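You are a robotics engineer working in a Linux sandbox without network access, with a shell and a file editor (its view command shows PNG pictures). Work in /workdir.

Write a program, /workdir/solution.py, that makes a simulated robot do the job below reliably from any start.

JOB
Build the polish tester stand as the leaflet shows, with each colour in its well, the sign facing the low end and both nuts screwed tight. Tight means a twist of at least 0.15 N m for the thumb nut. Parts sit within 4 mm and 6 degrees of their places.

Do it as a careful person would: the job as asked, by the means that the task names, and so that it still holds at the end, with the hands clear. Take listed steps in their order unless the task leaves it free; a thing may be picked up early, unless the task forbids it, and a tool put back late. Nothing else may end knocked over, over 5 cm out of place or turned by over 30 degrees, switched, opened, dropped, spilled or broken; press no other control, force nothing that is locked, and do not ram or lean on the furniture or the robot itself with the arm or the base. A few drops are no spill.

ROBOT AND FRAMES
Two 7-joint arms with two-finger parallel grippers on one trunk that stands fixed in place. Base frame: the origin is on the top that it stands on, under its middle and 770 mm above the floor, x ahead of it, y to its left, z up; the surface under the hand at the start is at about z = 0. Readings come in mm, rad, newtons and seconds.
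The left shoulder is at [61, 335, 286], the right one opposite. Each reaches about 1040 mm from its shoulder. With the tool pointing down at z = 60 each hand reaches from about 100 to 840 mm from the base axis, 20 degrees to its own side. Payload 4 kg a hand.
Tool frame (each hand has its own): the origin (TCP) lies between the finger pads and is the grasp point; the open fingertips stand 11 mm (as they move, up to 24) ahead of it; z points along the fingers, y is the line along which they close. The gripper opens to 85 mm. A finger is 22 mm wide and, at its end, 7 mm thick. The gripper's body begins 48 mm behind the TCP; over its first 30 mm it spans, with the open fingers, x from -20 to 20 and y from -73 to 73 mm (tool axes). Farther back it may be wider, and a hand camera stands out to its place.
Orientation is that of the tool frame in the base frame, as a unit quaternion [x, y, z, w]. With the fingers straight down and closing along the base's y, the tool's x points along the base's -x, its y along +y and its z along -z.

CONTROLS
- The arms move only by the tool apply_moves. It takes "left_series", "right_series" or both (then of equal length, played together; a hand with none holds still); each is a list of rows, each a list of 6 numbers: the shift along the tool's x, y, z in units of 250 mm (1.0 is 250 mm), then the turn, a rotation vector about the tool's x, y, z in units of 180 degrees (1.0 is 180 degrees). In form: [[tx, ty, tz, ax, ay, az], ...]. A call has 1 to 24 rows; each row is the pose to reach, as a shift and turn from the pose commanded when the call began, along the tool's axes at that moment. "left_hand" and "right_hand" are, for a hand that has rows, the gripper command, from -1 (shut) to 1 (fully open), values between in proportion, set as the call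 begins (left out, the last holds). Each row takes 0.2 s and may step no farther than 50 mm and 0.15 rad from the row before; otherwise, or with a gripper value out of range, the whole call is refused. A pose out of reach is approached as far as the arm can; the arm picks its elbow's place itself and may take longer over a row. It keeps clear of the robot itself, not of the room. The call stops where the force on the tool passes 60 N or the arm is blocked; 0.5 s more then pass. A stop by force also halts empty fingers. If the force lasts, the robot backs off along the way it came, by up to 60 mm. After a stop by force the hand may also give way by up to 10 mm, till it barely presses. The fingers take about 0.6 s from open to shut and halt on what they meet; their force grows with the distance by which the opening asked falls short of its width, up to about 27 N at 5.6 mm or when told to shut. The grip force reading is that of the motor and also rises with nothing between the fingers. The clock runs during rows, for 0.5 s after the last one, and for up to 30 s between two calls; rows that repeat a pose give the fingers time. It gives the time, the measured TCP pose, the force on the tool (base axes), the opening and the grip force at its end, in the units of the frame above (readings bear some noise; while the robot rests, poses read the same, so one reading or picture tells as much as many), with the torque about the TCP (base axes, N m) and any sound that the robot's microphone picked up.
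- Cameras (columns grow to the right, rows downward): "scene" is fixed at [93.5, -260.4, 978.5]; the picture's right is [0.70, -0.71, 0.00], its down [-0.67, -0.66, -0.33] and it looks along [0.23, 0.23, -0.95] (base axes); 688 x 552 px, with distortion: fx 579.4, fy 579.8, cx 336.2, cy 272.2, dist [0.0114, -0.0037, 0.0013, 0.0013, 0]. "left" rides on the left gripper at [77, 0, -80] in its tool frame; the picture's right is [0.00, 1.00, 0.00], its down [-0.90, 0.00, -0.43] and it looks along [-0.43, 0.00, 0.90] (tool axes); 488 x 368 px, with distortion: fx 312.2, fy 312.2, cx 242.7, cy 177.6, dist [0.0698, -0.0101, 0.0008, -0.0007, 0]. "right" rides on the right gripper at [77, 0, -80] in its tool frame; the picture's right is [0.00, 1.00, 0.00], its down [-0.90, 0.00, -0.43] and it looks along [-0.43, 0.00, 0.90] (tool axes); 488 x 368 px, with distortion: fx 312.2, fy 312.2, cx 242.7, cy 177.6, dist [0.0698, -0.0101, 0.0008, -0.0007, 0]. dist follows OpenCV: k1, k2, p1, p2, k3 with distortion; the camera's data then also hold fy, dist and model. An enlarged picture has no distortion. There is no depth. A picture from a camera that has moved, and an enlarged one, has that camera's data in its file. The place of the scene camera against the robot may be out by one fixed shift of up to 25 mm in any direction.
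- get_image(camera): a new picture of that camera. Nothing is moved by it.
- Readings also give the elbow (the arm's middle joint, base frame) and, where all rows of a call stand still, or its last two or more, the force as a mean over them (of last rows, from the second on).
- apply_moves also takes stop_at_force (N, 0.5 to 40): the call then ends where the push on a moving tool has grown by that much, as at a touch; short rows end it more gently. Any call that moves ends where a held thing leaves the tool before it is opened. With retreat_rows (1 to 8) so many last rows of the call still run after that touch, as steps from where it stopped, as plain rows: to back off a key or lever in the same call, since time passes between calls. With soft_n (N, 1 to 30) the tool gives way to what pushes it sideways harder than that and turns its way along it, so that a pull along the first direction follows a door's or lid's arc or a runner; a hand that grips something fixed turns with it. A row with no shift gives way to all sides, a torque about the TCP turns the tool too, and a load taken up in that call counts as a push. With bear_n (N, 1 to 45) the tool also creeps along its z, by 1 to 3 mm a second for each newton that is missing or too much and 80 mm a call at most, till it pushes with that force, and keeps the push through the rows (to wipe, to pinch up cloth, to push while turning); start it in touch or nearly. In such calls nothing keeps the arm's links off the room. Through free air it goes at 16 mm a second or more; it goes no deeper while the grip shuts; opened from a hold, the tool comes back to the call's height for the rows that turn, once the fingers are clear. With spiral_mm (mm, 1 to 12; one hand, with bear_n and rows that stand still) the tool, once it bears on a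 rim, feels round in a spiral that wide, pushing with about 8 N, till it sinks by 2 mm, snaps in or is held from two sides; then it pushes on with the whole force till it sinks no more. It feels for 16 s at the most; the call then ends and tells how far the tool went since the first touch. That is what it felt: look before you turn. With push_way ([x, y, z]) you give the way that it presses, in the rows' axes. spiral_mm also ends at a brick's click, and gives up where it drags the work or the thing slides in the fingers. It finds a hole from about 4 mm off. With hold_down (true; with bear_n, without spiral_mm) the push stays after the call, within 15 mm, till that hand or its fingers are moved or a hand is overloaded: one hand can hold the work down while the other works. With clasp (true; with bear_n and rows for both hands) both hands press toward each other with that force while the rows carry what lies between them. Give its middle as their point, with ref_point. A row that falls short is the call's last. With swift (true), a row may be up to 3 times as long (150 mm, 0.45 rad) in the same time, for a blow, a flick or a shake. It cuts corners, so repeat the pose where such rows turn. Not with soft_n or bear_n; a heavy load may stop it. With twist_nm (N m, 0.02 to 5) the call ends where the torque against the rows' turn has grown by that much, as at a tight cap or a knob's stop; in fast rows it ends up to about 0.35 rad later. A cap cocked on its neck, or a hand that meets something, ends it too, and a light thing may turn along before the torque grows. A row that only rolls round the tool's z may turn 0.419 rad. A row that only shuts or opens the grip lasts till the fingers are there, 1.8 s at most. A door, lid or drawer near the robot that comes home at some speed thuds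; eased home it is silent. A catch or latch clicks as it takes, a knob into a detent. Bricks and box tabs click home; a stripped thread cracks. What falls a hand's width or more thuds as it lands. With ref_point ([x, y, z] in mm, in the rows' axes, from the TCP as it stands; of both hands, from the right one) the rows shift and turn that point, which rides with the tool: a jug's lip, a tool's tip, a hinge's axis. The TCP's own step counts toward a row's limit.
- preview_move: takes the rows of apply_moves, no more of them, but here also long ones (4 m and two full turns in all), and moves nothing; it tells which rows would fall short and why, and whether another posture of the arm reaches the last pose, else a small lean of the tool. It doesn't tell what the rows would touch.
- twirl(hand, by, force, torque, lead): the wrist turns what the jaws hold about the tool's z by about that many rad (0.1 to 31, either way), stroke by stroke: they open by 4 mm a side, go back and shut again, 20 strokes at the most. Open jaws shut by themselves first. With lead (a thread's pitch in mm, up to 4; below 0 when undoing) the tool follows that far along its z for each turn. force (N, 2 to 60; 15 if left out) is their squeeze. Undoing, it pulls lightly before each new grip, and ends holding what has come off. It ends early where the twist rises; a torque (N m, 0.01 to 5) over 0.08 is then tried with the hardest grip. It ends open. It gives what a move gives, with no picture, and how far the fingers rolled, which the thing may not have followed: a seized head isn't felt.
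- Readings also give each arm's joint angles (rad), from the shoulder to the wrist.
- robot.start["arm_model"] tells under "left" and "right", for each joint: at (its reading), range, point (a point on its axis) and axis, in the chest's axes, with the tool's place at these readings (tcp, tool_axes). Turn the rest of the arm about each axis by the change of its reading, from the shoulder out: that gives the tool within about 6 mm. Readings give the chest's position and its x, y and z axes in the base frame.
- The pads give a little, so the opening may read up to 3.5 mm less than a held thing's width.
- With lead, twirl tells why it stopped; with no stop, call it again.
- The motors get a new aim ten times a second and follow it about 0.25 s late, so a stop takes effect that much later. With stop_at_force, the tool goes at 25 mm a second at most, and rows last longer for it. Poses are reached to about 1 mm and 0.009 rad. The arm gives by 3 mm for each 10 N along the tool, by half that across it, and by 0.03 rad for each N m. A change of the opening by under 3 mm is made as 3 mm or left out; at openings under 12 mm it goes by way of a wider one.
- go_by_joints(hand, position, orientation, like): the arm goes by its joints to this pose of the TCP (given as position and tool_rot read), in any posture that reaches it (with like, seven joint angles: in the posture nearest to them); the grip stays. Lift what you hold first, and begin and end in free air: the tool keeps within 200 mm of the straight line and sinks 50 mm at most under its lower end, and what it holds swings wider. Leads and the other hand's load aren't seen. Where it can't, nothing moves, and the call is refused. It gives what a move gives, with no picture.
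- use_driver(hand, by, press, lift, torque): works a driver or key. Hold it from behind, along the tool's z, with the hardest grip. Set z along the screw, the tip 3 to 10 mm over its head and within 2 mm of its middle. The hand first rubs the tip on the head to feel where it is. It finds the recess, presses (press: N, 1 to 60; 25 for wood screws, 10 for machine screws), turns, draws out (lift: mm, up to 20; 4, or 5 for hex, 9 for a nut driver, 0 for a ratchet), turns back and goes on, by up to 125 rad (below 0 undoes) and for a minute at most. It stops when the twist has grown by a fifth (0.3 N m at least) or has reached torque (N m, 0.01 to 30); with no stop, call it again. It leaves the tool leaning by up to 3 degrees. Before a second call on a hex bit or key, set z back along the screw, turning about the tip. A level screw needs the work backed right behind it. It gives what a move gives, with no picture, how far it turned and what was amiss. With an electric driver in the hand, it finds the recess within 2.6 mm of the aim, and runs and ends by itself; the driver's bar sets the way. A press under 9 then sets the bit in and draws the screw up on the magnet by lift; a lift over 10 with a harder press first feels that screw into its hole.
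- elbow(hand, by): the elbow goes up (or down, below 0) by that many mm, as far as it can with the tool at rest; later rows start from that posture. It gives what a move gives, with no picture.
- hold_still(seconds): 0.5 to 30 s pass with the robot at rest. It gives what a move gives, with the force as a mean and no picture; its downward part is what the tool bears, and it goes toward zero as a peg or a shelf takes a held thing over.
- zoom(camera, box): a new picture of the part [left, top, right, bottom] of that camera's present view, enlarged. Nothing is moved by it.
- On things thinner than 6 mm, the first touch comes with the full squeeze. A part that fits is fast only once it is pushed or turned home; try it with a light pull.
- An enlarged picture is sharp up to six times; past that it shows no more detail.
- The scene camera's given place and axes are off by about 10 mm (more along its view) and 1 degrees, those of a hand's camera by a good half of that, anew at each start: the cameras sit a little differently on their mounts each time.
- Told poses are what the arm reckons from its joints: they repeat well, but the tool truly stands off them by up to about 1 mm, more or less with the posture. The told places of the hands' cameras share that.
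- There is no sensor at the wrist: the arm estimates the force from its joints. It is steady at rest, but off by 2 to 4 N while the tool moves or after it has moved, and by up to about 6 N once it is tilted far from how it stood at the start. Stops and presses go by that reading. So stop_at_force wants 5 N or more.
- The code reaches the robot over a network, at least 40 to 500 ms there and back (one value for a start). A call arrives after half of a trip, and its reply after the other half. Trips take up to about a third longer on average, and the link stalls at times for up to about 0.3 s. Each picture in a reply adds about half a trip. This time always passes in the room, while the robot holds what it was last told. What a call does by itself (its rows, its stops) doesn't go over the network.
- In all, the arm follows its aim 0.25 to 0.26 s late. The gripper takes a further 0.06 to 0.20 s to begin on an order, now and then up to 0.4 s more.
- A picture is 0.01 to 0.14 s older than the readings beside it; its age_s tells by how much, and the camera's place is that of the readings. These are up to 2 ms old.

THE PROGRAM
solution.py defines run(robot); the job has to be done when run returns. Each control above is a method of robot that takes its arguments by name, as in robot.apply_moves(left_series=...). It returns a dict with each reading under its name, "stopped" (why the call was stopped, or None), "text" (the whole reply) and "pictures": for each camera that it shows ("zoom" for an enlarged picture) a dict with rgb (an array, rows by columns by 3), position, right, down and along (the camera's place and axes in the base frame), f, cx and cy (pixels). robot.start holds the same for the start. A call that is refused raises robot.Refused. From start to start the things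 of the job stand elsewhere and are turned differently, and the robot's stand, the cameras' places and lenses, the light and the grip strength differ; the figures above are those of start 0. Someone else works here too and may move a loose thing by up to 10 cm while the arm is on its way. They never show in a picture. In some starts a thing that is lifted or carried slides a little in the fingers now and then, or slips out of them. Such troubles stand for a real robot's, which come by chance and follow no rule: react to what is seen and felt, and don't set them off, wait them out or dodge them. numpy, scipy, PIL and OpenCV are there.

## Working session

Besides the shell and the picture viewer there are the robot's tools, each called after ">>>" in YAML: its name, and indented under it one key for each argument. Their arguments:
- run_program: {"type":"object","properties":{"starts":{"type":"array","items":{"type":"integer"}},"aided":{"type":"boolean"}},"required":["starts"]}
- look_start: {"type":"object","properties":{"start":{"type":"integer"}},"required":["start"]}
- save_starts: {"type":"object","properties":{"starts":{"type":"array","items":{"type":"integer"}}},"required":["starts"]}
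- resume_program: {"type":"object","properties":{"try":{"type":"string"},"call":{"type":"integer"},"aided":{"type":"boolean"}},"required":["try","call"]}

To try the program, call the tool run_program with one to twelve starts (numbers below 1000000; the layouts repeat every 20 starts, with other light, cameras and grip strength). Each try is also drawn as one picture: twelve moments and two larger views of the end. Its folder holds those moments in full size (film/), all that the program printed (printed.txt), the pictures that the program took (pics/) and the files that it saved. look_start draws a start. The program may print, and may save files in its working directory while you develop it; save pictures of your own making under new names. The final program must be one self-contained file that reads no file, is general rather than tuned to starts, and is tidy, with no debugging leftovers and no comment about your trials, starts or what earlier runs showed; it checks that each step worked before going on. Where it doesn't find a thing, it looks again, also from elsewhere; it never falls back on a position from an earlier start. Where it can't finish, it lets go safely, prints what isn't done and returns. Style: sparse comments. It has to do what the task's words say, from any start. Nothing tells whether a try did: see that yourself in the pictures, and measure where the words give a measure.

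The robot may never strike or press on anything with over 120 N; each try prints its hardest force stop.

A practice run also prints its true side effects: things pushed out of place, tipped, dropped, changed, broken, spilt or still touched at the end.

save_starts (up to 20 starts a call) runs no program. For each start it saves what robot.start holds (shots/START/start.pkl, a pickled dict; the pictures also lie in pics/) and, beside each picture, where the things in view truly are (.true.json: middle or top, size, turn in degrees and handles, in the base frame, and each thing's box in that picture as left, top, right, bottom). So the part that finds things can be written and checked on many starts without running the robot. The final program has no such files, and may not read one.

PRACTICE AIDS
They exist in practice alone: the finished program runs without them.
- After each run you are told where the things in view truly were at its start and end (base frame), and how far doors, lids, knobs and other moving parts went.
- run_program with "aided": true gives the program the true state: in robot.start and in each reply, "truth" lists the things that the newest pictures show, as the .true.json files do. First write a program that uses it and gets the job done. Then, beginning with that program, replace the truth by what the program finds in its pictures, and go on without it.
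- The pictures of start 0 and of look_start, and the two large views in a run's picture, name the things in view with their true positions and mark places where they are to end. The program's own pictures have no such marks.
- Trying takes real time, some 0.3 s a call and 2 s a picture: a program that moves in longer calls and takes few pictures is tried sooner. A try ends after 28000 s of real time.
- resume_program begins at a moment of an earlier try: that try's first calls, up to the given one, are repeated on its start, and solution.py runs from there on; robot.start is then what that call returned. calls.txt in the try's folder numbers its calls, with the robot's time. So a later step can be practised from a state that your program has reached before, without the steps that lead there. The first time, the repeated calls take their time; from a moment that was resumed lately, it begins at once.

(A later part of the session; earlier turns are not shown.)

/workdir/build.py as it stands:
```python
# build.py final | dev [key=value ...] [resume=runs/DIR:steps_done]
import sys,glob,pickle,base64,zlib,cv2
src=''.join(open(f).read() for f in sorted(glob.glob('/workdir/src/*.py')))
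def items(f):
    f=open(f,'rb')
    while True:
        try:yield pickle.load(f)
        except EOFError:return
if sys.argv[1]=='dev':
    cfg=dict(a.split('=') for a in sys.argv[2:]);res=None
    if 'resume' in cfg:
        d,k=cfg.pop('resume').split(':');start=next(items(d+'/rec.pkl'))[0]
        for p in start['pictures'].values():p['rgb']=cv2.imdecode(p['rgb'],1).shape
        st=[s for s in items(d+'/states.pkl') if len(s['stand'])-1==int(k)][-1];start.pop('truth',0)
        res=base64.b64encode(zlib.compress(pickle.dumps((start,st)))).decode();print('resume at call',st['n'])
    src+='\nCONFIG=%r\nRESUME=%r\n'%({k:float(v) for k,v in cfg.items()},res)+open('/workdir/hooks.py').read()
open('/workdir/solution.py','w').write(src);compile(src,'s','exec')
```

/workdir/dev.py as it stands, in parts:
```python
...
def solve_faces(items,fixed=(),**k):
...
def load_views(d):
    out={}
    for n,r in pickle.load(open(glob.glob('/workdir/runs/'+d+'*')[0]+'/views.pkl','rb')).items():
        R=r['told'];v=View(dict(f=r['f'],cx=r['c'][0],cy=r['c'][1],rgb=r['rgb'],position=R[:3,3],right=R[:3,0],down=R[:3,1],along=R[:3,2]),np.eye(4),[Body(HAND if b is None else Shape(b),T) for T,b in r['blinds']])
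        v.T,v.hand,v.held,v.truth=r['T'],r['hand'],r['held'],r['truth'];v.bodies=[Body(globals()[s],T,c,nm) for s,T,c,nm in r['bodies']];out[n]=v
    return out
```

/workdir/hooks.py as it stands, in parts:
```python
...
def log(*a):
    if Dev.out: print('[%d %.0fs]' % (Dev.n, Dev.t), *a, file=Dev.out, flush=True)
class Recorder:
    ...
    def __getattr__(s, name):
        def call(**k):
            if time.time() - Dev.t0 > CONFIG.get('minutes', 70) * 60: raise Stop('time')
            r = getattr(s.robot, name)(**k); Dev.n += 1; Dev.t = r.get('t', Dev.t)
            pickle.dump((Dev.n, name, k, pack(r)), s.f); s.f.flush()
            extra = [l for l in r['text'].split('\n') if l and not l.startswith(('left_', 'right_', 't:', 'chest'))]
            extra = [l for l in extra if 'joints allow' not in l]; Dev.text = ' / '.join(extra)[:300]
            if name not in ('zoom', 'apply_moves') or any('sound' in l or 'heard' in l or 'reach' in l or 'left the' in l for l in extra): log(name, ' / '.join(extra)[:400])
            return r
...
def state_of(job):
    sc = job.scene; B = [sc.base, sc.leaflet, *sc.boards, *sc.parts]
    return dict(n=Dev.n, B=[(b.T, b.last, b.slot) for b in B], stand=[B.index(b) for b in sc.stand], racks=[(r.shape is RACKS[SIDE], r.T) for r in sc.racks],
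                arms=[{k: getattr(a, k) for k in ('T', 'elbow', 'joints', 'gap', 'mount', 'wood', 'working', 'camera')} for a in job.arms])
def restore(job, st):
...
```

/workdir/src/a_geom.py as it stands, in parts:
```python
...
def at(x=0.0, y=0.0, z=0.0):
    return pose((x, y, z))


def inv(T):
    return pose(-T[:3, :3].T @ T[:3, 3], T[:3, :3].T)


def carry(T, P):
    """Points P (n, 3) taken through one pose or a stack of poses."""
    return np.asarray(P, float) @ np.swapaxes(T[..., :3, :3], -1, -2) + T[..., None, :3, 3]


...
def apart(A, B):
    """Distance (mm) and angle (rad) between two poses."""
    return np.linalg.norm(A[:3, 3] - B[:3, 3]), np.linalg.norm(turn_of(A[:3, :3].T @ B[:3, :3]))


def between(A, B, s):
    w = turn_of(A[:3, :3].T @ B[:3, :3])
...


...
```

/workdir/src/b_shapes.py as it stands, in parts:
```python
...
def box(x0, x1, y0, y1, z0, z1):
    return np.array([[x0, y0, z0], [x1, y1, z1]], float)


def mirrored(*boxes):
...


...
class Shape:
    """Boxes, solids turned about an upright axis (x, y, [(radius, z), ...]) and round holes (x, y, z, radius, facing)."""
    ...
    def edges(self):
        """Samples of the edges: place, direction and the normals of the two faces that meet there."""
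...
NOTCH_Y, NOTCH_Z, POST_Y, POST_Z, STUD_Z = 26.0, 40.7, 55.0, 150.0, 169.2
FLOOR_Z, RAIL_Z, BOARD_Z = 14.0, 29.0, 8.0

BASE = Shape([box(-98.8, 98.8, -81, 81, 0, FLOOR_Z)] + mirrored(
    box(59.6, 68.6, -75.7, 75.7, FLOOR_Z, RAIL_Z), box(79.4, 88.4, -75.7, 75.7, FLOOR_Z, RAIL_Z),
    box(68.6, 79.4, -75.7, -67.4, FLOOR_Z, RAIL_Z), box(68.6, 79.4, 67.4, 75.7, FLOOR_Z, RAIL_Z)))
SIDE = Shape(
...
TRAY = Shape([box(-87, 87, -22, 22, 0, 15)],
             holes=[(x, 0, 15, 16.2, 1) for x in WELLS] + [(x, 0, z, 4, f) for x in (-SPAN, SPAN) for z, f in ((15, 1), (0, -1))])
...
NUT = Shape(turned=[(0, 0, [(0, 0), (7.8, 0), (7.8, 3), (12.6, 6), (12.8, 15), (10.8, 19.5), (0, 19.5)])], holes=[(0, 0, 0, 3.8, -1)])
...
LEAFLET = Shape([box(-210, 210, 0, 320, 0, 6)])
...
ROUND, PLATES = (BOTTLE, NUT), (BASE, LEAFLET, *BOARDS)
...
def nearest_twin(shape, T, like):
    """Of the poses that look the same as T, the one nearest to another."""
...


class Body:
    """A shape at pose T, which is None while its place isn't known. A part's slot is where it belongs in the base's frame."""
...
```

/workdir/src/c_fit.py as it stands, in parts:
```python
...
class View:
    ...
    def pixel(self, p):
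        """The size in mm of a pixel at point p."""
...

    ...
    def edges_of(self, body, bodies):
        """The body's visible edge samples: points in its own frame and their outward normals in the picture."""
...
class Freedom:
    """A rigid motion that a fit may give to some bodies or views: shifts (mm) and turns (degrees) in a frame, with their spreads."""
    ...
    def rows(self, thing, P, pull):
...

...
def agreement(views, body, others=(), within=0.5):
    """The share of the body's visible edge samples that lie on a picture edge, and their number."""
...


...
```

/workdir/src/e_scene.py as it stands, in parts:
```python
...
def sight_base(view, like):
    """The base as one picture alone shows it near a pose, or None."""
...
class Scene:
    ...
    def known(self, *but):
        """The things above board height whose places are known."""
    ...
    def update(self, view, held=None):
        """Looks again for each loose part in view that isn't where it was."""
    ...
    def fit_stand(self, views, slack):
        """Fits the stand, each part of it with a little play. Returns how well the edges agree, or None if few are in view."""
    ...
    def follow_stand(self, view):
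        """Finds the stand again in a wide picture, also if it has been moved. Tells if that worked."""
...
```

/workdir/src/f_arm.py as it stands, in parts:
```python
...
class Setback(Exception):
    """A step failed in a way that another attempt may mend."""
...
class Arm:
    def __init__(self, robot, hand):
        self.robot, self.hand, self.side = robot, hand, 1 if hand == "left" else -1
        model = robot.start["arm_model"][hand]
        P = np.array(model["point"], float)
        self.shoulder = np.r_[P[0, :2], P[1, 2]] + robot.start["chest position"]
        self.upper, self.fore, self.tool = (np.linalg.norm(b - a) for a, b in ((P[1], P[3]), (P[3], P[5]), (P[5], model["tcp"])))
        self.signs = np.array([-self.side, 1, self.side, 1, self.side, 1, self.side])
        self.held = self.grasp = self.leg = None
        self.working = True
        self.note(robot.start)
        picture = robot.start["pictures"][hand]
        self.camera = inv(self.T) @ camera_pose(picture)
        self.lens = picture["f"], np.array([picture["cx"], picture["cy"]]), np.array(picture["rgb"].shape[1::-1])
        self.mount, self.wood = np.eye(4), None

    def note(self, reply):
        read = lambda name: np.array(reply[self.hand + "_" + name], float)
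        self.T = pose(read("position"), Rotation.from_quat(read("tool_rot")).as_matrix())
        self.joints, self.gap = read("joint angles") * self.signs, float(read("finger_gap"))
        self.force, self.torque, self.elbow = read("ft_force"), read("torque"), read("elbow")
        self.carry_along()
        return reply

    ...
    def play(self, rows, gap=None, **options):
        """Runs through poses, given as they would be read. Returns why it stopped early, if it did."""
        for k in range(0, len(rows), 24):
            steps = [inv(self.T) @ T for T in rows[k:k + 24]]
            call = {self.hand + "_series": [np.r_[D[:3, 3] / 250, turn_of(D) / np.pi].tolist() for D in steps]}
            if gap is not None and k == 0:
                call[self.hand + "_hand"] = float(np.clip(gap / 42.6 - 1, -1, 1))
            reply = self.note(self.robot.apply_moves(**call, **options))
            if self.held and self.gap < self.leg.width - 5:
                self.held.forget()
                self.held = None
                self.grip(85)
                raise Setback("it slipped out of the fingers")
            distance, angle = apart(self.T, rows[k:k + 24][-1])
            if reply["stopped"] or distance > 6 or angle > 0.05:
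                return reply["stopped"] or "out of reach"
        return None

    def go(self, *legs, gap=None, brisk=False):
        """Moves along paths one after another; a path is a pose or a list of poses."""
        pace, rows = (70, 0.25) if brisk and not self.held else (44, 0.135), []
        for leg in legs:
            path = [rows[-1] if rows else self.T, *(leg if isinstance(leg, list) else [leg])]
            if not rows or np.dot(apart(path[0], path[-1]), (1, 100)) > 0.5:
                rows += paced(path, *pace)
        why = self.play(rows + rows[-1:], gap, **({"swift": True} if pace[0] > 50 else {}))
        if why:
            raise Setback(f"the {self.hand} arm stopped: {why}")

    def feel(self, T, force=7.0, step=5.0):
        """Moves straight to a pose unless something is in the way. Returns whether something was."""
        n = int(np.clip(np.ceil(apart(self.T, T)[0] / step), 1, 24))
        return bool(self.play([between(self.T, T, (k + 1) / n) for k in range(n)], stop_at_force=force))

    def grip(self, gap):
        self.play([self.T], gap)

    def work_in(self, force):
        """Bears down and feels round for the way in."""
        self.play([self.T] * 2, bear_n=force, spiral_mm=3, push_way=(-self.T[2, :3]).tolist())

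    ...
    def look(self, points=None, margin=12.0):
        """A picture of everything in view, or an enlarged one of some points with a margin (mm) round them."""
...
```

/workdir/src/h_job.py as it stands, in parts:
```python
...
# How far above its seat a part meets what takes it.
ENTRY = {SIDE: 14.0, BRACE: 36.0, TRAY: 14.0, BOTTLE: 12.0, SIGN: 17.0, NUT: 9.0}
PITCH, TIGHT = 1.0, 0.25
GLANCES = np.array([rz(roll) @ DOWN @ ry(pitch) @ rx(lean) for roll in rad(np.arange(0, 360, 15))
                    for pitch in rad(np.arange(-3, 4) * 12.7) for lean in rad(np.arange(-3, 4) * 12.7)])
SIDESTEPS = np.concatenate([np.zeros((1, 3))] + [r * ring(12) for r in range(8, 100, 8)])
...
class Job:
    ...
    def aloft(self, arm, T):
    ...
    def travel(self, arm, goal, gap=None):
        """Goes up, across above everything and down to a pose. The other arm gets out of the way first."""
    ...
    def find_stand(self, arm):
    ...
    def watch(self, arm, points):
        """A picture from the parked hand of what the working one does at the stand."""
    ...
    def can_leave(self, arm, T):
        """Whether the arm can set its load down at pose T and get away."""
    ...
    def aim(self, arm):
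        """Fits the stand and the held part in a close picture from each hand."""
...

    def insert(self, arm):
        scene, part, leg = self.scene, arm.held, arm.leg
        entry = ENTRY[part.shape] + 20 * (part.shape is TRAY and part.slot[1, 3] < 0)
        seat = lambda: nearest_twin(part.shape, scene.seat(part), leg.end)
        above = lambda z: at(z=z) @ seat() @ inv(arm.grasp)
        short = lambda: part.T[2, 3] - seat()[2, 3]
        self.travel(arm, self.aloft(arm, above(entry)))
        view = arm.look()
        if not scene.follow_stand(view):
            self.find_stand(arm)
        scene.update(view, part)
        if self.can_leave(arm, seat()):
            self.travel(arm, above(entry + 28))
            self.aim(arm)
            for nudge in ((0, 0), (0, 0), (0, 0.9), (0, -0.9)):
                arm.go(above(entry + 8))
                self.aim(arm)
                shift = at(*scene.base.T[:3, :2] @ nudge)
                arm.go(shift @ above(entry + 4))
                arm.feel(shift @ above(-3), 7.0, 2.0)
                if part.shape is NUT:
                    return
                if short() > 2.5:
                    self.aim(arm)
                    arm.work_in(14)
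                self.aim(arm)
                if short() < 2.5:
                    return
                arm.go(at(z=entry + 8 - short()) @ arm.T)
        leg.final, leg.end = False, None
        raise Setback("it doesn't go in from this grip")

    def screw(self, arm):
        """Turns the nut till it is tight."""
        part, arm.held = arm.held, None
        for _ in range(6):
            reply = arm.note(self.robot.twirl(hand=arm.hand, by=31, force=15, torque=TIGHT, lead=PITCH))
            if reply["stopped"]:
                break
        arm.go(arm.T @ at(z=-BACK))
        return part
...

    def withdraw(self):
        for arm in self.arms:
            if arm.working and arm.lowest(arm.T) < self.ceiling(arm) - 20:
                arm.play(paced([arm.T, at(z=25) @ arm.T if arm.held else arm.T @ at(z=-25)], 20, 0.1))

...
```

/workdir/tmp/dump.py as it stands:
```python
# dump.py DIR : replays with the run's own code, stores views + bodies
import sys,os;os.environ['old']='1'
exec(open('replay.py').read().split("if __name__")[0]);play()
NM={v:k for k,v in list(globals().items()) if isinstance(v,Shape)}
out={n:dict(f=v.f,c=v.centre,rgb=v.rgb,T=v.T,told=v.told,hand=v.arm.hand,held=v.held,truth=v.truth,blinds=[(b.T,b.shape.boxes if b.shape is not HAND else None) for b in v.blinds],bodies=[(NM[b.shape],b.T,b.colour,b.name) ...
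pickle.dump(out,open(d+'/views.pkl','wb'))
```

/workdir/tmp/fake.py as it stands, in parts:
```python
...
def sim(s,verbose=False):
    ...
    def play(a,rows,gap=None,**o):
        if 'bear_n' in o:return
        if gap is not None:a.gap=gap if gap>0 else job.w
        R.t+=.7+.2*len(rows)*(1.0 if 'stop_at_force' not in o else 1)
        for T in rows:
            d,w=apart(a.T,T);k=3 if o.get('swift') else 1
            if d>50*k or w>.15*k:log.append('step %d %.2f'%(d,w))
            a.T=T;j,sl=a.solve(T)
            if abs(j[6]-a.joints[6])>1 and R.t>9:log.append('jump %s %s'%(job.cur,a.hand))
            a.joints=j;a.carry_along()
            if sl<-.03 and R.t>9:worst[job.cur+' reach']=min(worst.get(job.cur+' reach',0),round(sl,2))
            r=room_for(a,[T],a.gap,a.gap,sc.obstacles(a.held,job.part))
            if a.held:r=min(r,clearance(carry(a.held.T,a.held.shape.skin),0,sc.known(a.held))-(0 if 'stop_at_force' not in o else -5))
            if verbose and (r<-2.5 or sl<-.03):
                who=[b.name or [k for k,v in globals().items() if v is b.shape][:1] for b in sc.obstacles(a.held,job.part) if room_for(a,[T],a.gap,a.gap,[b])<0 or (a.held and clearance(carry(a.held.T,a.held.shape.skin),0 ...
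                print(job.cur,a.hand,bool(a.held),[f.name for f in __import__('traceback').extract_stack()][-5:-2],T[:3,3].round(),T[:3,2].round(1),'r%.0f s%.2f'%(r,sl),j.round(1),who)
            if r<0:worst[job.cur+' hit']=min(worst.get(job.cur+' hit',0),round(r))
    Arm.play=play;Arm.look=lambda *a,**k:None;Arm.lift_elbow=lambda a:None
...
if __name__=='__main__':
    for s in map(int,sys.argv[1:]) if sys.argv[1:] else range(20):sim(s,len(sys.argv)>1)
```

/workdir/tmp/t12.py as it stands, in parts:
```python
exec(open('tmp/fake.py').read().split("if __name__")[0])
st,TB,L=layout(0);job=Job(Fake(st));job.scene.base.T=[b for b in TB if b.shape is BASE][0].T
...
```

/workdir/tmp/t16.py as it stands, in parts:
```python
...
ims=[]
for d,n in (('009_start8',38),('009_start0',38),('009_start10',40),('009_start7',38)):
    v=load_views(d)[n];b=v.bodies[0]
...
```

View /workdir/tmp/a.png

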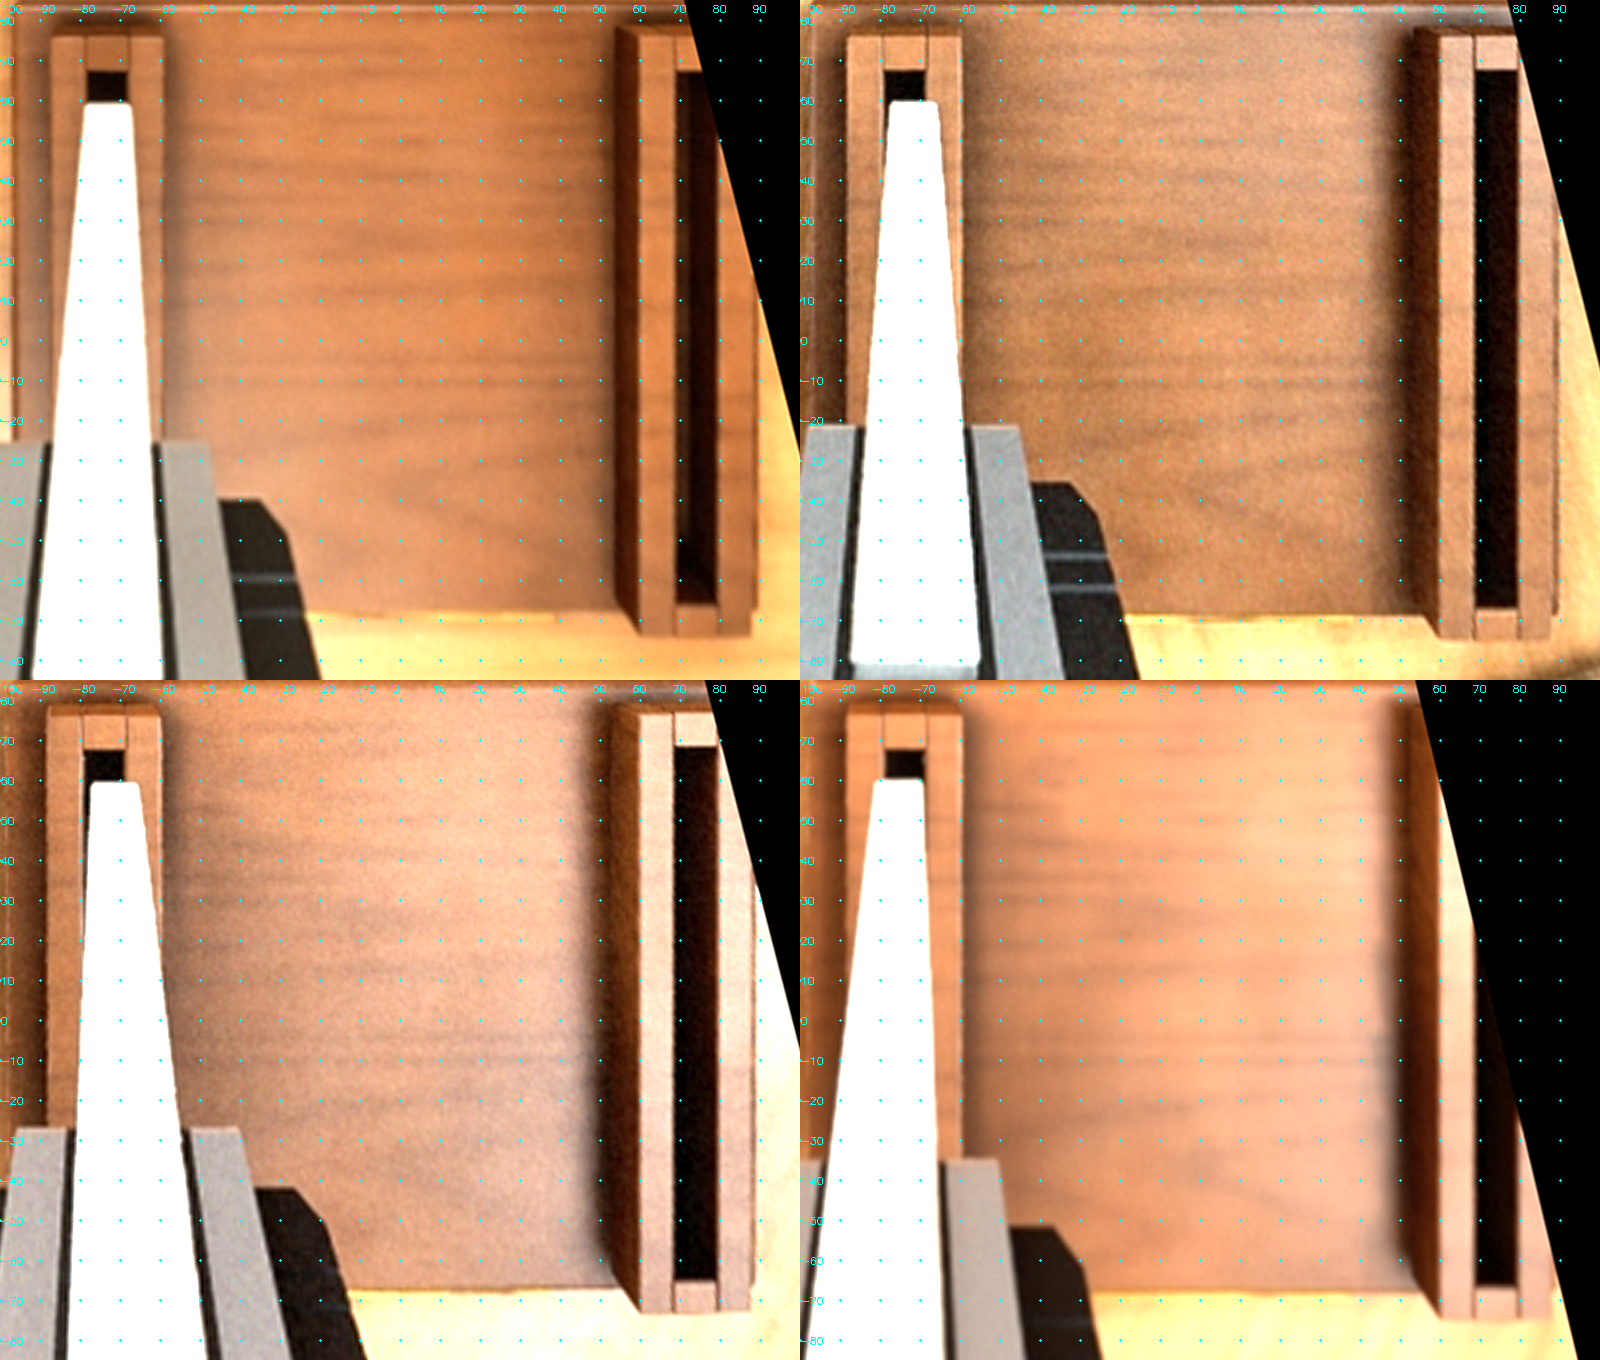

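```bash
cd /workdir; python3 - <<'E'
s=open('src/b_shapes.py').read()
s=s.replace("FLOOR_Z, RAIL_Z, BOARD_Z = 14.0, 29.0, 8.0","FLOOR_Z, RAIL_Z, BOARD_Z = 14.0, 28.0, 8.0")
s=s.replace("""BASE = Shape([box(-98.8, 98.8, -81, 81, 0, FLOOR_Z)] + mirrored(
    box(59.6, 68.6, -75.7, 75.7, FLOOR_Z, RAIL_Z), box(79.4, 88.4, -75.7, 75.7, FLOOR_Z, RAIL_Z),
    box(68.6, 79.4, -75.7, -67.4, FLOOR_Z, RAIL_Z), box(68.6, 79.4, 67.4, 75.7, FLOOR_Z, RAIL_Z)))""","""BASE = Shape([box(-99, 99, -81.2, 81.2, 0, 13)] + mirrored(
    box(59.6, 68.6, -76, 76, 13, RAIL_Z), box(79.4, 88.4, -76, 76, 13, RAIL_Z),
    box(68.6, 79.4, -76, -67.2, 13, RAIL_Z), box(68.6, 79.4, 67.2, 76, 13, RAIL_Z)))""")
open('src/b_shapes.py','w').write(s)
E
cat > tmp/t17.py <<'E'
exec(open('dev.py').read())
# base faces from top-down survey views only, and from the rest
for sel in ('survey','own','watch'):
    items=[]
    for d in ('009_start0','009_start7','009_start8','009_start10'):
        for n,v in load_views(d).items():
            b=v.bodies[0]
            if b.shape is not BASE:continue
            kind='survey' if n<28 else 'watch' if len(v.blinds)>1 else 'own'
            if kind!=sel or not 0<v.pixel(b.middle)<.9:continue
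            others=[o for o in v.bodies if o is not b and o.shape is not LEAFLET]
            if len(v.edges_of(b,others)[0])<300:continue
            t=Body(BASE,b.T);t.others=others
            if sel=='survey':
                t=sight_base(v,b.T)
                if t is None:continue
            fit([v],[t],[Freedom([t],t.frame,1.5,.3)],others,(2,1,.6))
            if agreement([v],t,others)[0]>.55:items.append(([v],t))
    print(sel,len(items));solve_faces(items,fixed=[('z',28.0),('x',88.4)],sym=(0,1),free=(3,.2),reach=1.0)
E
python3 tmp/t17.py
```

```text
Traceback (most recent call last):
  File "/workdir/tmp/t17.py", line 7, in <module>
    b=v.bodies[0]
      ~~~~~~~~^^^
IndexError: list index out of range
```

```bash
cd /workdir; sed -i 's/            b=v.bodies\[0\]/            if not v.bodies:continue\n            b=v.bodies[0]/' tmp/t17.py; python3 tmp/t17.py
```

```text
Traceback (most recent call last):
  File "/workdir/tmp/t17.py", line 16, in <module>
    t=sight_base(v,b.T)
  File "/workdir/src/e_scene.py", line 12, in sight_base
    _, T = search([view], [Body(BASE, UPRIGHT, "brown")], heading(like) + rad(np.arange(-12, 13, 2.0)), near - 45, near + 45, count=1)[0]
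           ~~~~~~^^^^^^^^^^^^^^^^^^^^^^^^^^^^^^^^^^^^^^^^^^^^^^^^^^^^^^^^^^^^^^^^^^^^^^^^^^^^^^^^^^^^^^^^^^^^^^^^^^^^^^^^^^^^^^^^^^^^^
  File "/workdir/src/d_find.py", line 124, in search
    layers = [[evidence.level(colour, z) for z in P[:, 2]] for colour, P in patches]
               ~~~~~~~~~~~~~~^^^^^^^^^^^
  File "/workdir/src/d_find.py", line 82, in level
    self.pictures[colour] = [odds_of(v)[colour] * m for v, m in zip(self.views, self.masks)]
                             ~~~~~~~^^^
  File "/workdir/src/d_find.py", line 48, in odds_of
    view.odds = colour_odds(cv2.GaussianBlur(view.rgb, (0, 0), 0.7), view.wood)
                                                                     ^^^^^^^^^
AttributeError: 'View' object has no attribute 'wood'
```

```bash
cd /workdir; sed -i "s/;out\[n\]=v$/;out[n]=v;v.wood=wood_tone(v,tone(WOOD),False)/" dev.py; python3 tmp/t17.py
```

```text
survey 24
x,59.6 +0.15(0.02) w0.77 | x,68.6 +0.26(0.02) w0.86 | x,79.4 +0.09(0.02) w0.90 | x,88.4 -0.00(0.00) w0.82 | x,99.0 +0.72(0.14) w0.65 | y,67.2 +0.24(0.05) w0.89 | y,76.0 -0.06(0.03) w0.56 | y,81.2 +0.51(0.12) w0.69 | z,13.0 +0.19(0.47) w0.67 | z,28.0 -0.00(0.00) w0.84
own 5
x,59.6 -0.00(0.06) w0.80 | x,68.6 +0.04(0.08) w0.84 | x,79.4 -0.14(0.10) w0.94 | x,88.4 +0.00(0.00) w0.45 | x,99.0 -0.11(0.12) w0.64 | y,67.2 -0.25(0.18) w0.77 | y,76.0 -0.40(0.15) w0.58 | y,81.2 -0.71(0.13) w0.71 | z,13.0 +0.53(0.23) w0.68 | z,28.0 -0.00(0.00) w0.76
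watch 28
x,59.6 +0.05(0.03) w0.75 | x,68.6 +0.19(0.04) w0.88 | x,79.4 -0.01(0.04) w0.86 | x,88.4 -0.00(0.00) w0.60 | x,99.0 +0.16(0.04) w0.47 | y,67.2 -0.38(0.12) w0.73 | y,76.0 -0.52(0.08) w0.60 | y,81.2 +0.26(0.07) w0.78 | z,13.0 -0.06(0.04) w0.69 | z,28.0 -0.00(0.00) w0.76
```

```bash
cd /workdir; python3 - <<'E'
s=open('src/b_shapes.py').read()
s=s.replace("""BASE = Shape([box(-99, 99, -81.2, 81.2, 0, 13)] + mirrored(
    box(59.6, 68.6, -76, 76, 13, RAIL_Z), box(79.4, 88.4, -76, 76, 13, RAIL_Z),
    box(68.6, 79.4, -76, -67.2, 13, RAIL_Z), box(68.6, 79.4, 67.2, 76, 13, RAIL_Z)))""","""BASE = Shape([box(-99.3, 99.3, -81.4, 81.4, 0, 13.2)] + mirrored(
    box(59.6, 68.7, -75.8, 75.8, 13, RAIL_Z), box(79.4, 88.4, -75.8, 75.8, 13, RAIL_Z),
    box(68.7, 79.4, -75.8, -67.2, 13, RAIL_Z), box(68.7, 79.4, 67.2, 75.8, 13, RAIL_Z)))""")
open('src/b_shapes.py','w').write(s)

s=open('src/f_arm.py').read()
s=s.replace("""        self.note(robot.start)
        picture""","""        self.note(robot.start)
        picture""")
s=s.replace("""        self.force, self.torque, self.elbow = read("ft_force"), read("torque"), read("elbow")
""","""        self.force, self.torque, self.elbow = read("ft_force"), read("torque"), read("elbow")
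        self.aim = self.T
""")
s=s.replace("""        \"\"\"Runs through poses, given as they would be read. Returns why it stopped early, if it did.\"\"\"
        for k in range(0, len(rows), 24):
            steps = [inv(self.T) @ T for T in rows[k:k + 24]]
""","""        \"\"\"Runs through poses. Rows count from the robot's last aim, which is kept track of. Returns why it stopped early, if it did.\"\"\"
        for k in range(0, len(rows), 24):
            steps, last = [inv(self.aim) @ T for T in rows[k:k + 24]], rows[k:k + 24][-1]
""")
s=s.replace("""            distance, angle = apart(self.T, rows[k:k + 24][-1])
            if reply["stopped"] or distance > 6 or angle > 0.05:
                return reply["stopped"] or "out of reach"
""","""            distance, angle = apart(self.T, last)
            if reply["stopped"] or distance > 6 or angle > 0.05:
                return reply["stopped"] or "out of reach"
            self.aim = between(last, self.T, 0.3)
""")
s=s.replace("path = [rows[-1] if rows else self.T,","path = [rows[-1] if rows else self.aim,")
s=s.replace("""        n = int(np.clip(np.ceil(apart(self.T, T)[0] / step), 1, 24))
        return bool(self.play([between(self.T, T, (k + 1) / n) for k in range(n)], stop_at_force=force))""","""        n = int(np.clip(np.ceil(apart(self.aim, T)[0] / step), 1, 24))
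        return bool(self.play([between(self.aim, T, (k + 1) / n) for k in range(n)], stop_at_force=force))""")
s=s.replace("self.play([self.T], gap)","self.play([self.aim], gap)")
s=s.replace("self.play([self.T] * 2, bear_n=force, spiral_mm=3,","self.play([self.aim] * 2, bear_n=force, spiral_mm=2.5,")
open('src/f_arm.py','w').write(s)

s=open('src/h_job.py').read()
a=s.index("    def insert(self, arm):");b=s.index("    def withdraw(self):")
s=s[:a]+'''    def insert(self, arm):
        scene, part, leg = self.scene, arm.held, arm.leg
        entry = ENTRY[part.shape] + 20 * (part.shape is TRAY and part.slot[1, 3] < 0)
        seat = lambda: nearest_twin(part.shape, scene.seat(part), part.T if part.shape in ROUND else leg.end)
        above = lambda z: at(z=z) @ seat() @ inv(arm.grasp)
        short = lambda: np.abs(part.points - carry(seat(), part.shape.edges[:, 0]))[:, 2].max()
        self.travel(arm, self.aloft(arm, at(z=entry) @ leg.end @ inv(arm.grasp)))
        view = arm.look()
        if not scene.follow_stand(view):
            self.find_stand(arm)
        scene.update(view, part)
        if self.can_leave(arm, seat()):
            self.travel(arm, above(entry + 26))
            self.aim(arm)
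            sure = np.dot(apart(arm.T, above(entry + 26)), (1, 150)) < 5
            for attempt, nudge in enumerate(NUDGES):
                if attempt or not sure:
                    arm.go(at(z=max(0, entry + 8 - part.T[2, 3] + seat()[2, 3])) @ arm.aim, above(entry + 8))
                    self.aim(arm)
                shift = at(*scene.base.T[:3, :2] @ nudge)
                arm.go(shift @ above(entry + 4))
                arm.feel(shift @ above(-3), 7.0, 2.0)
                if part.shape is NUT:
                    return
                if short() > 3 and attempt > 2:
                    arm.work_in(14)
                if short() < 3:
                    self.aim(arm)
                    if short() < 3:
                        return
            arm.go(at(z=entry + 8) @ arm.aim)
        leg.final, leg.end = False, None
        raise Setback("it doesn't go in from this grip")

    def screw(self, arm):
        """Turns the nut till it is tight."""
        part = arm.held
        self.aim(arm)
        arm.held = None
        for by in (1.5, 3, 12, 12, 12, 12, 12, 12, 12):
            reply = arm.note(self.robot.twirl(hand=arm.hand, by=by, force=15, torque=TIGHT, lead=PITCH))
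            arm.look(part.points, 20.0)
            self.watch(arm, part.points)
            if reply["stopped"]:
                break
        arm.go(arm.T @ at(z=-BACK))
        return part

    def confirm(self, arm, part):
        """Checks in a close picture that a part sits in its place, and counts it to the stand."""
        scene = self.scene
        part.T = scene.seat(part)
        view = arm.look(part.points, 22.0)
        scene.stand.append(part)
        scene.fit_stand([view], 4.0)
        if agreement([view], part, scene.known(part, scene.leaflet), 0.8)[0] < 0.35:
            scene.stand.remove(part)
            raise Setback("it doesn't sit in its place")

'''+s[b:]
s=s.replace("PITCH, TIGHT = 1.0, 0.25\n","PITCH, TIGHT = 1.0, 0.25\nNUDGES = ((0, 0), (0, 0), (0, 0), (0, 0.6), (0, -0.6), (0.6, 0), (-0.6, 0))\n")
s=s.replace("SIGN: 17.0, NUT: 9.0}","SIGN: 19.0, NUT: 11.0}")
open('src/h_job.py','w').write(s)
s=open('hooks.py').read()
s=s.replace("('T', 'elbow', 'joints'","('T', 'aim', 'elbow', 'joints'")
s=s.replace("if name not in ('zoom', 'apply_moves') or","if name == 'twirl': log(r['stopped'], [r[k['hand'] + x] for x in ('_position', '_finger_gap', '_ft_force', '_torque')], r[k['hand'] + '_joint angles'][-1], [t['centre'] for t in r.get('truth', []) if 'nut' in t['name']])\n            if name not in ('zoom', 'apply_moves') or")
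open('hooks.py','w').write(s)
s=open('tmp/fake.py').read()
s=s.replace("a.T=T;j,sl","a.T=a.aim=T;j,sl")
open('tmp/fake.py','w').write(s)
E
python3 tmp/fake.py 0 2 | grep -v "^red\|^oran\|^yell\|^gree\|^blue \|^purp" | tail; python3 build.py dev setbacks=4 minutes=32
```

```text
tray: it doesn't go in from this grip
tray: it doesn't go in from this grip
tray: it doesn't go in from this grip
tray: it doesn't go in from this grip
sign: it doesn't go in from this grip
sign: it doesn't go in from this grip
sign: it doesn't go in from this grip
sign: it doesn't go in from this grip
sign: it doesn't go in from this grip
2 t=4493 FAIL side Unfinished("the side couldn't be fitted") | FAIL side Unfinished("the side couldn't be fitted") | FAIL brace Unfinished("the brace couldn't be fitted") | FAIL tray Unfinished("the tray couldn't be fitted") | FAIL tray Unfinished("the tray couldn't be fitted") | FAIL red tester Unfinished("the red tester couldn't be fitted") | FAIL orange tester Unfinished("the orange tester couldn't be fitted") | FAIL yellow tester Unfinished("the yellow tester couldn't be fitted") | FAIL green tester Unfinished("the green tester couldn't be fitted") | FAIL blue tester Unfinished("the blue tester couldn't be fitted") | FAIL purple tester Unfinished("the purple tester couldn't be fitted") | FAIL sign Unfinished("the sign couldn't be fitted") {'tray hit': -2, 'red  hit': -2, 'oran hit': -2, 'yell hit': -2, 'gree hit': -2, 'blue hit': -2, 'purp hit': -2, 'sign hit': 0}Traceback (most recent call last):
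  File "/workdir/tmp/fake.py", line 54, in sim
    try:job.install(p,slot,m)
        ~~~~~~~~~~~^^^^^^^^^^
  File "/workdir/src/h_job.py", line 389, in install
    raise Unfinished(f"the {part.name} couldn't be fitted")
Unfinished: the side couldn't be fitted
Traceback (most recent call last):
  File "/workdir/tmp/fake.py", line 54, in sim
    try:job.install(p,slot,m)
        ~~~~~~~~~~~^^^^^^^^^^
  File "/workdir/src/h_job.py", line 389, in install
    raise Unfinished(f"the {part.name} couldn't be fitted")
Unfinished: the side couldn't be fitted
Traceback (most recent call last):
  File "/workdir/tmp/fake.py", line 54, in sim
    try:job.install(p,slot,m)
        ~~~~~~~~~~~^^^^^^^^^^
  File "/workdir/src/h_job.py", line 389, in install
    raise Unfinished(f"the {part.name} couldn't be fitted")
Unfinished: the brace couldn't be fitted
Traceback (most recent call last):
  File "/workdir/tmp/fake.py", line 54, in sim
    try:job.install(p,slot,m)
        ~~~~~~~~~~~^^^^^^^^^^
  File "/workdir/src/h_job.py", line 389, in install
    raise Unfinished(f"the {part.name} couldn't be fitted")
Unfinished: the tray couldn't be fitted
Traceback (most recent call last):
  File "/workdir/tmp/fake.py", line 54, in sim
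    try:job.install(p,slot,m)
        ~~~~~~~~~~~^^^^^^^^^^
  File "/workdir/src/h_job.py", line 389, in install
    raise Unfinished(f"the {part.name} couldn't be fitted")
Unfinished: the tray couldn't be fitted
Traceback (most recent call last):
  File "/workdir/tmp/fake.py", line 54, in sim
    try:job.install(p,slot,m)
        ~~~~~~~~~~~^^^^^^^^^^
  File "/workdir/src/h_job.py", line 389, in install
    raise Unfinished(f"the {part.name} couldn't be fitted")
Unfinished: the red tester couldn't be fitted
Traceback (most recent call last):
  File "/workdir/tmp/fake.py", line 54, in sim
    try:job.install(p,slot,m)
        ~~~~~~~~~~~^^^^^^^^^^
  File "/workdir/src/h_job.py", line 389, in install
    raise Unfinished(f"the {part.name} couldn't be fitted")
Unfinished: the orange tester couldn't be fitted
Traceback (most recent call last):
  File "/workdir/tmp/fake.py", line 54, in sim
    try:job.install(p,slot,m)
        ~~~~~~~~~~~^^^^^^^^^^
  File "/workdir/src/h_job.py", line 389, in install
    raise Unfinished(f"the {part.name} couldn't be fitted")
Unfinished: the yellow tester couldn't be fitted
Traceback (most recent call last):
  File "/workdir/tmp/fake.py", line 54, in sim
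    try:job.install(p,slot,m)
        ~~~~~~~~~~~^^^^^^^^^^
  File "/workdir/src/h_job.py", line 389, in install
    raise Unfinished(f"the {part.name} couldn't be fitted")
Unfinished: the green tester couldn't be fitted
Traceback (most recent call last):
  File "/workdir/tmp/fake.py", line 54, in sim
    try:job.install(p,slot,m)
        ~~~~~~~~~~~^^^^^^^^^^
  File "/workdir/src/h_job.py", line 389, in install
    raise Unfinished(f"the {part.name} couldn't be fitted")
Unfinished: the blue tester couldn't be fitted
Traceback (most recent call last):
  File "/workdir/tmp/fake.py", line 54, in sim
    try:job.install(p,slot,m)
        ~~~~~~~~~~~^^^^^^^^^^
  File "/workdir/src/h_job.py", line 389, in install
    raise Unfinished(f"the {part.name} couldn't be fitted")
Unfinished: the purple tester couldn't be fitted
Traceback (most recent call last):
  File "/workdir/tmp/fake.py", line 54, in sim
    try:job.install(p,slot,m)
        ~~~~~~~~~~~^^^^^^^^^^
  File "/workdir/src/h_job.py", line 389, in install
    raise Unfinished(f"the {part.name} couldn't be fitted")
Unfinished: the sign couldn't be fitted
Traceback (most recent call last):
  File "/workdir/tmp/fake.py", line 54, in sim
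    try:job.install(p,slot,m)
        ~~~~~~~~~~~^^^^^^^^^^
  File "/workdir/src/h_job.py", line 389, in install
    raise Unfinished(f"the {part.name} couldn't be fitted")
Unfinished: the side couldn't be fitted
Traceback (most recent call last):
  File "/workdir/tmp/fake.py", line 54, in sim
    try:job.install(p,slot,m)
        ~~~~~~~~~~~^^^^^^^^^^
  File "/workdir/src/h_job.py", line 389, in install
    raise Unfinished(f"the {part.name} couldn't be fitted")
Unfinished: the side couldn't be fitted
Traceback (most recent call last):
  File "/workdir/tmp/fake.py", line 54, in sim
    try:job.install(p,slot,m)
        ~~~~~~~~~~~^^^^^^^^^^
  File "/workdir/src/h_job.py", line 389, in install
    raise Unfinished(f"the {part.name} couldn't be fitted")
Unfinished: the brace couldn't be fitted
Traceback (most recent call last):
  File "/workdir/tmp/fake.py", line 54, in sim
    try:job.install(p,slot,m)
        ~~~~~~~~~~~^^^^^^^^^^
  File "/workdir/src/h_job.py", line 389, in install
    raise Unfinished(f"the {part.name} couldn't be fitted")
Unfinished: the tray couldn't be fitted
Traceback (most recent call last):
  File "/workdir/tmp/fake.py", line 54, in sim
    try:job.install(p,slot,m)
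        ~~~~~~~~~~~^^^^^^^^^^
  File "/workdir/src/h_job.py", line 389, in install
    raise Unfinished(f"the {part.name} couldn't be fitted")
Unfinished: the tray couldn't be fitted
Traceback (most recent call last):
  File "/workdir/tmp/fake.py", line 54, in sim
    try:job.install(p,slot,m)
        ~~~~~~~~~~~^^^^^^^^^^
  File "/workdir/src/h_job.py", line 389, in install
    raise Unfinished(f"the {part.name} couldn't be fitted")
Unfinished: the red tester couldn't be fitted
Traceback (most recent call last):
  File "/workdir/tmp/fake.py", line 54, in sim
    try:job.install(p,slot,m)
        ~~~~~~~~~~~^^^^^^^^^^
  File "/workdir/src/h_job.py", line 389, in install
    raise Unfinished(f"the {part.name} couldn't be fitted")
Unfinished: the orange tester couldn't be fitted
Traceback (most recent call last):
  File "/workdir/tmp/fake.py", line 54, in sim
    try:job.install(p,slot,m)
        ~~~~~~~~~~~^^^^^^^^^^
  File "/workdir/src/h_job.py", line 389, in install
    raise Unfinished(f"the {part.name} couldn't be fitted")
Unfinished: the yellow tester couldn't be fitted
Traceback (most recent call last):
  File "/workdir/tmp/fake.py", line 54, in sim
    try:job.install(p,slot,m)
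        ~~~~~~~~~~~^^^^^^^^^^
  File "/workdir/src/h_job.py", line 389, in install
    raise Unfinished(f"the {part.name} couldn't be fitted")
Unfinished: the green tester couldn't be fitted
Traceback (most recent call last):
  File "/workdir/tmp/fake.py", line 54, in sim
    try:job.install(p,slot,m)
        ~~~~~~~~~~~^^^^^^^^^^
  File "/workdir/src/h_job.py", line 389, in install
    raise Unfinished(f"the {part.name} couldn't be fitted")
Unfinished: the blue tester couldn't be fitted
Traceback (most recent call last):
  File "/workdir/tmp/fake.py", line 54, in sim
    try:job.install(p,slot,m)
        ~~~~~~~~~~~^^^^^^^^^^
  File "/workdir/src/h_job.py", line 389, in install
    raise Unfinished(f"the {part.name} couldn't be fitted")
Unfinished: the purple tester couldn't be fitted
Traceback (most recent call last):
  File "/workdir/tmp/fake.py", line 54, in sim
    try:job.install(p,slot,m)
        ~~~~~~~~~~~^^^^^^^^^^
  File "/workdir/src/h_job.py", line 389, in install
    raise Unfinished(f"the {part.name} couldn't be fitted")
Unfinished: the sign couldn't be fitted
```

```bash
cd /workdir; python3 - <<'E'
s=open('src/h_job.py').read()
s=s.replace("part.T if part.shape in ROUND else leg.end)","leg.end)")
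s=s.replace("short = lambda: np.abs(part.points - carry(seat(), part.shape.edges[:, 0]))[:, 2].max()","short = lambda: (part.points - carry(seat(), part.shape.edges[:, 0]))[:, 2].max()")
s=s.replace("self.aloft(arm, at(z=entry) @ leg.end @ inv(arm.grasp))","self.aloft(arm, above(entry))")
open('src/h_job.py','w').write(s)
s=open('tmp/fake.py').read()
s=s.replace("sim(s,len(sys.argv)>1)","sim(s,bool(os.environ.get('v')))").replace("if r<0:worst","if r<-2.2:worst")
open('tmp/fake.py','w').write(s)
E
python3 tmp/fake.py 0 2 2>&1 | cut -c1-300 | tail -5; python3 build.py dev setbacks=4 minutes=32
```

```text
0 t=469 blue:l w18 0/0* 1.0s | blue:l w18 45/45 0.1s | nut:l w25 45/45* 1.4s | nut:l w25 30/60* 0.4s {'red  hit': -2, 'oran hit': -2, 'yell hit': -2, 'gree hit': -2, 'blue hit': -2, 'purp hit': -2}
2 t=383  {'red  hit': -2, 'oran hit': -2, 'yell hit': -2, 'gree hit': -2, 'blue hit': -2, 'purp hit': -2}
```

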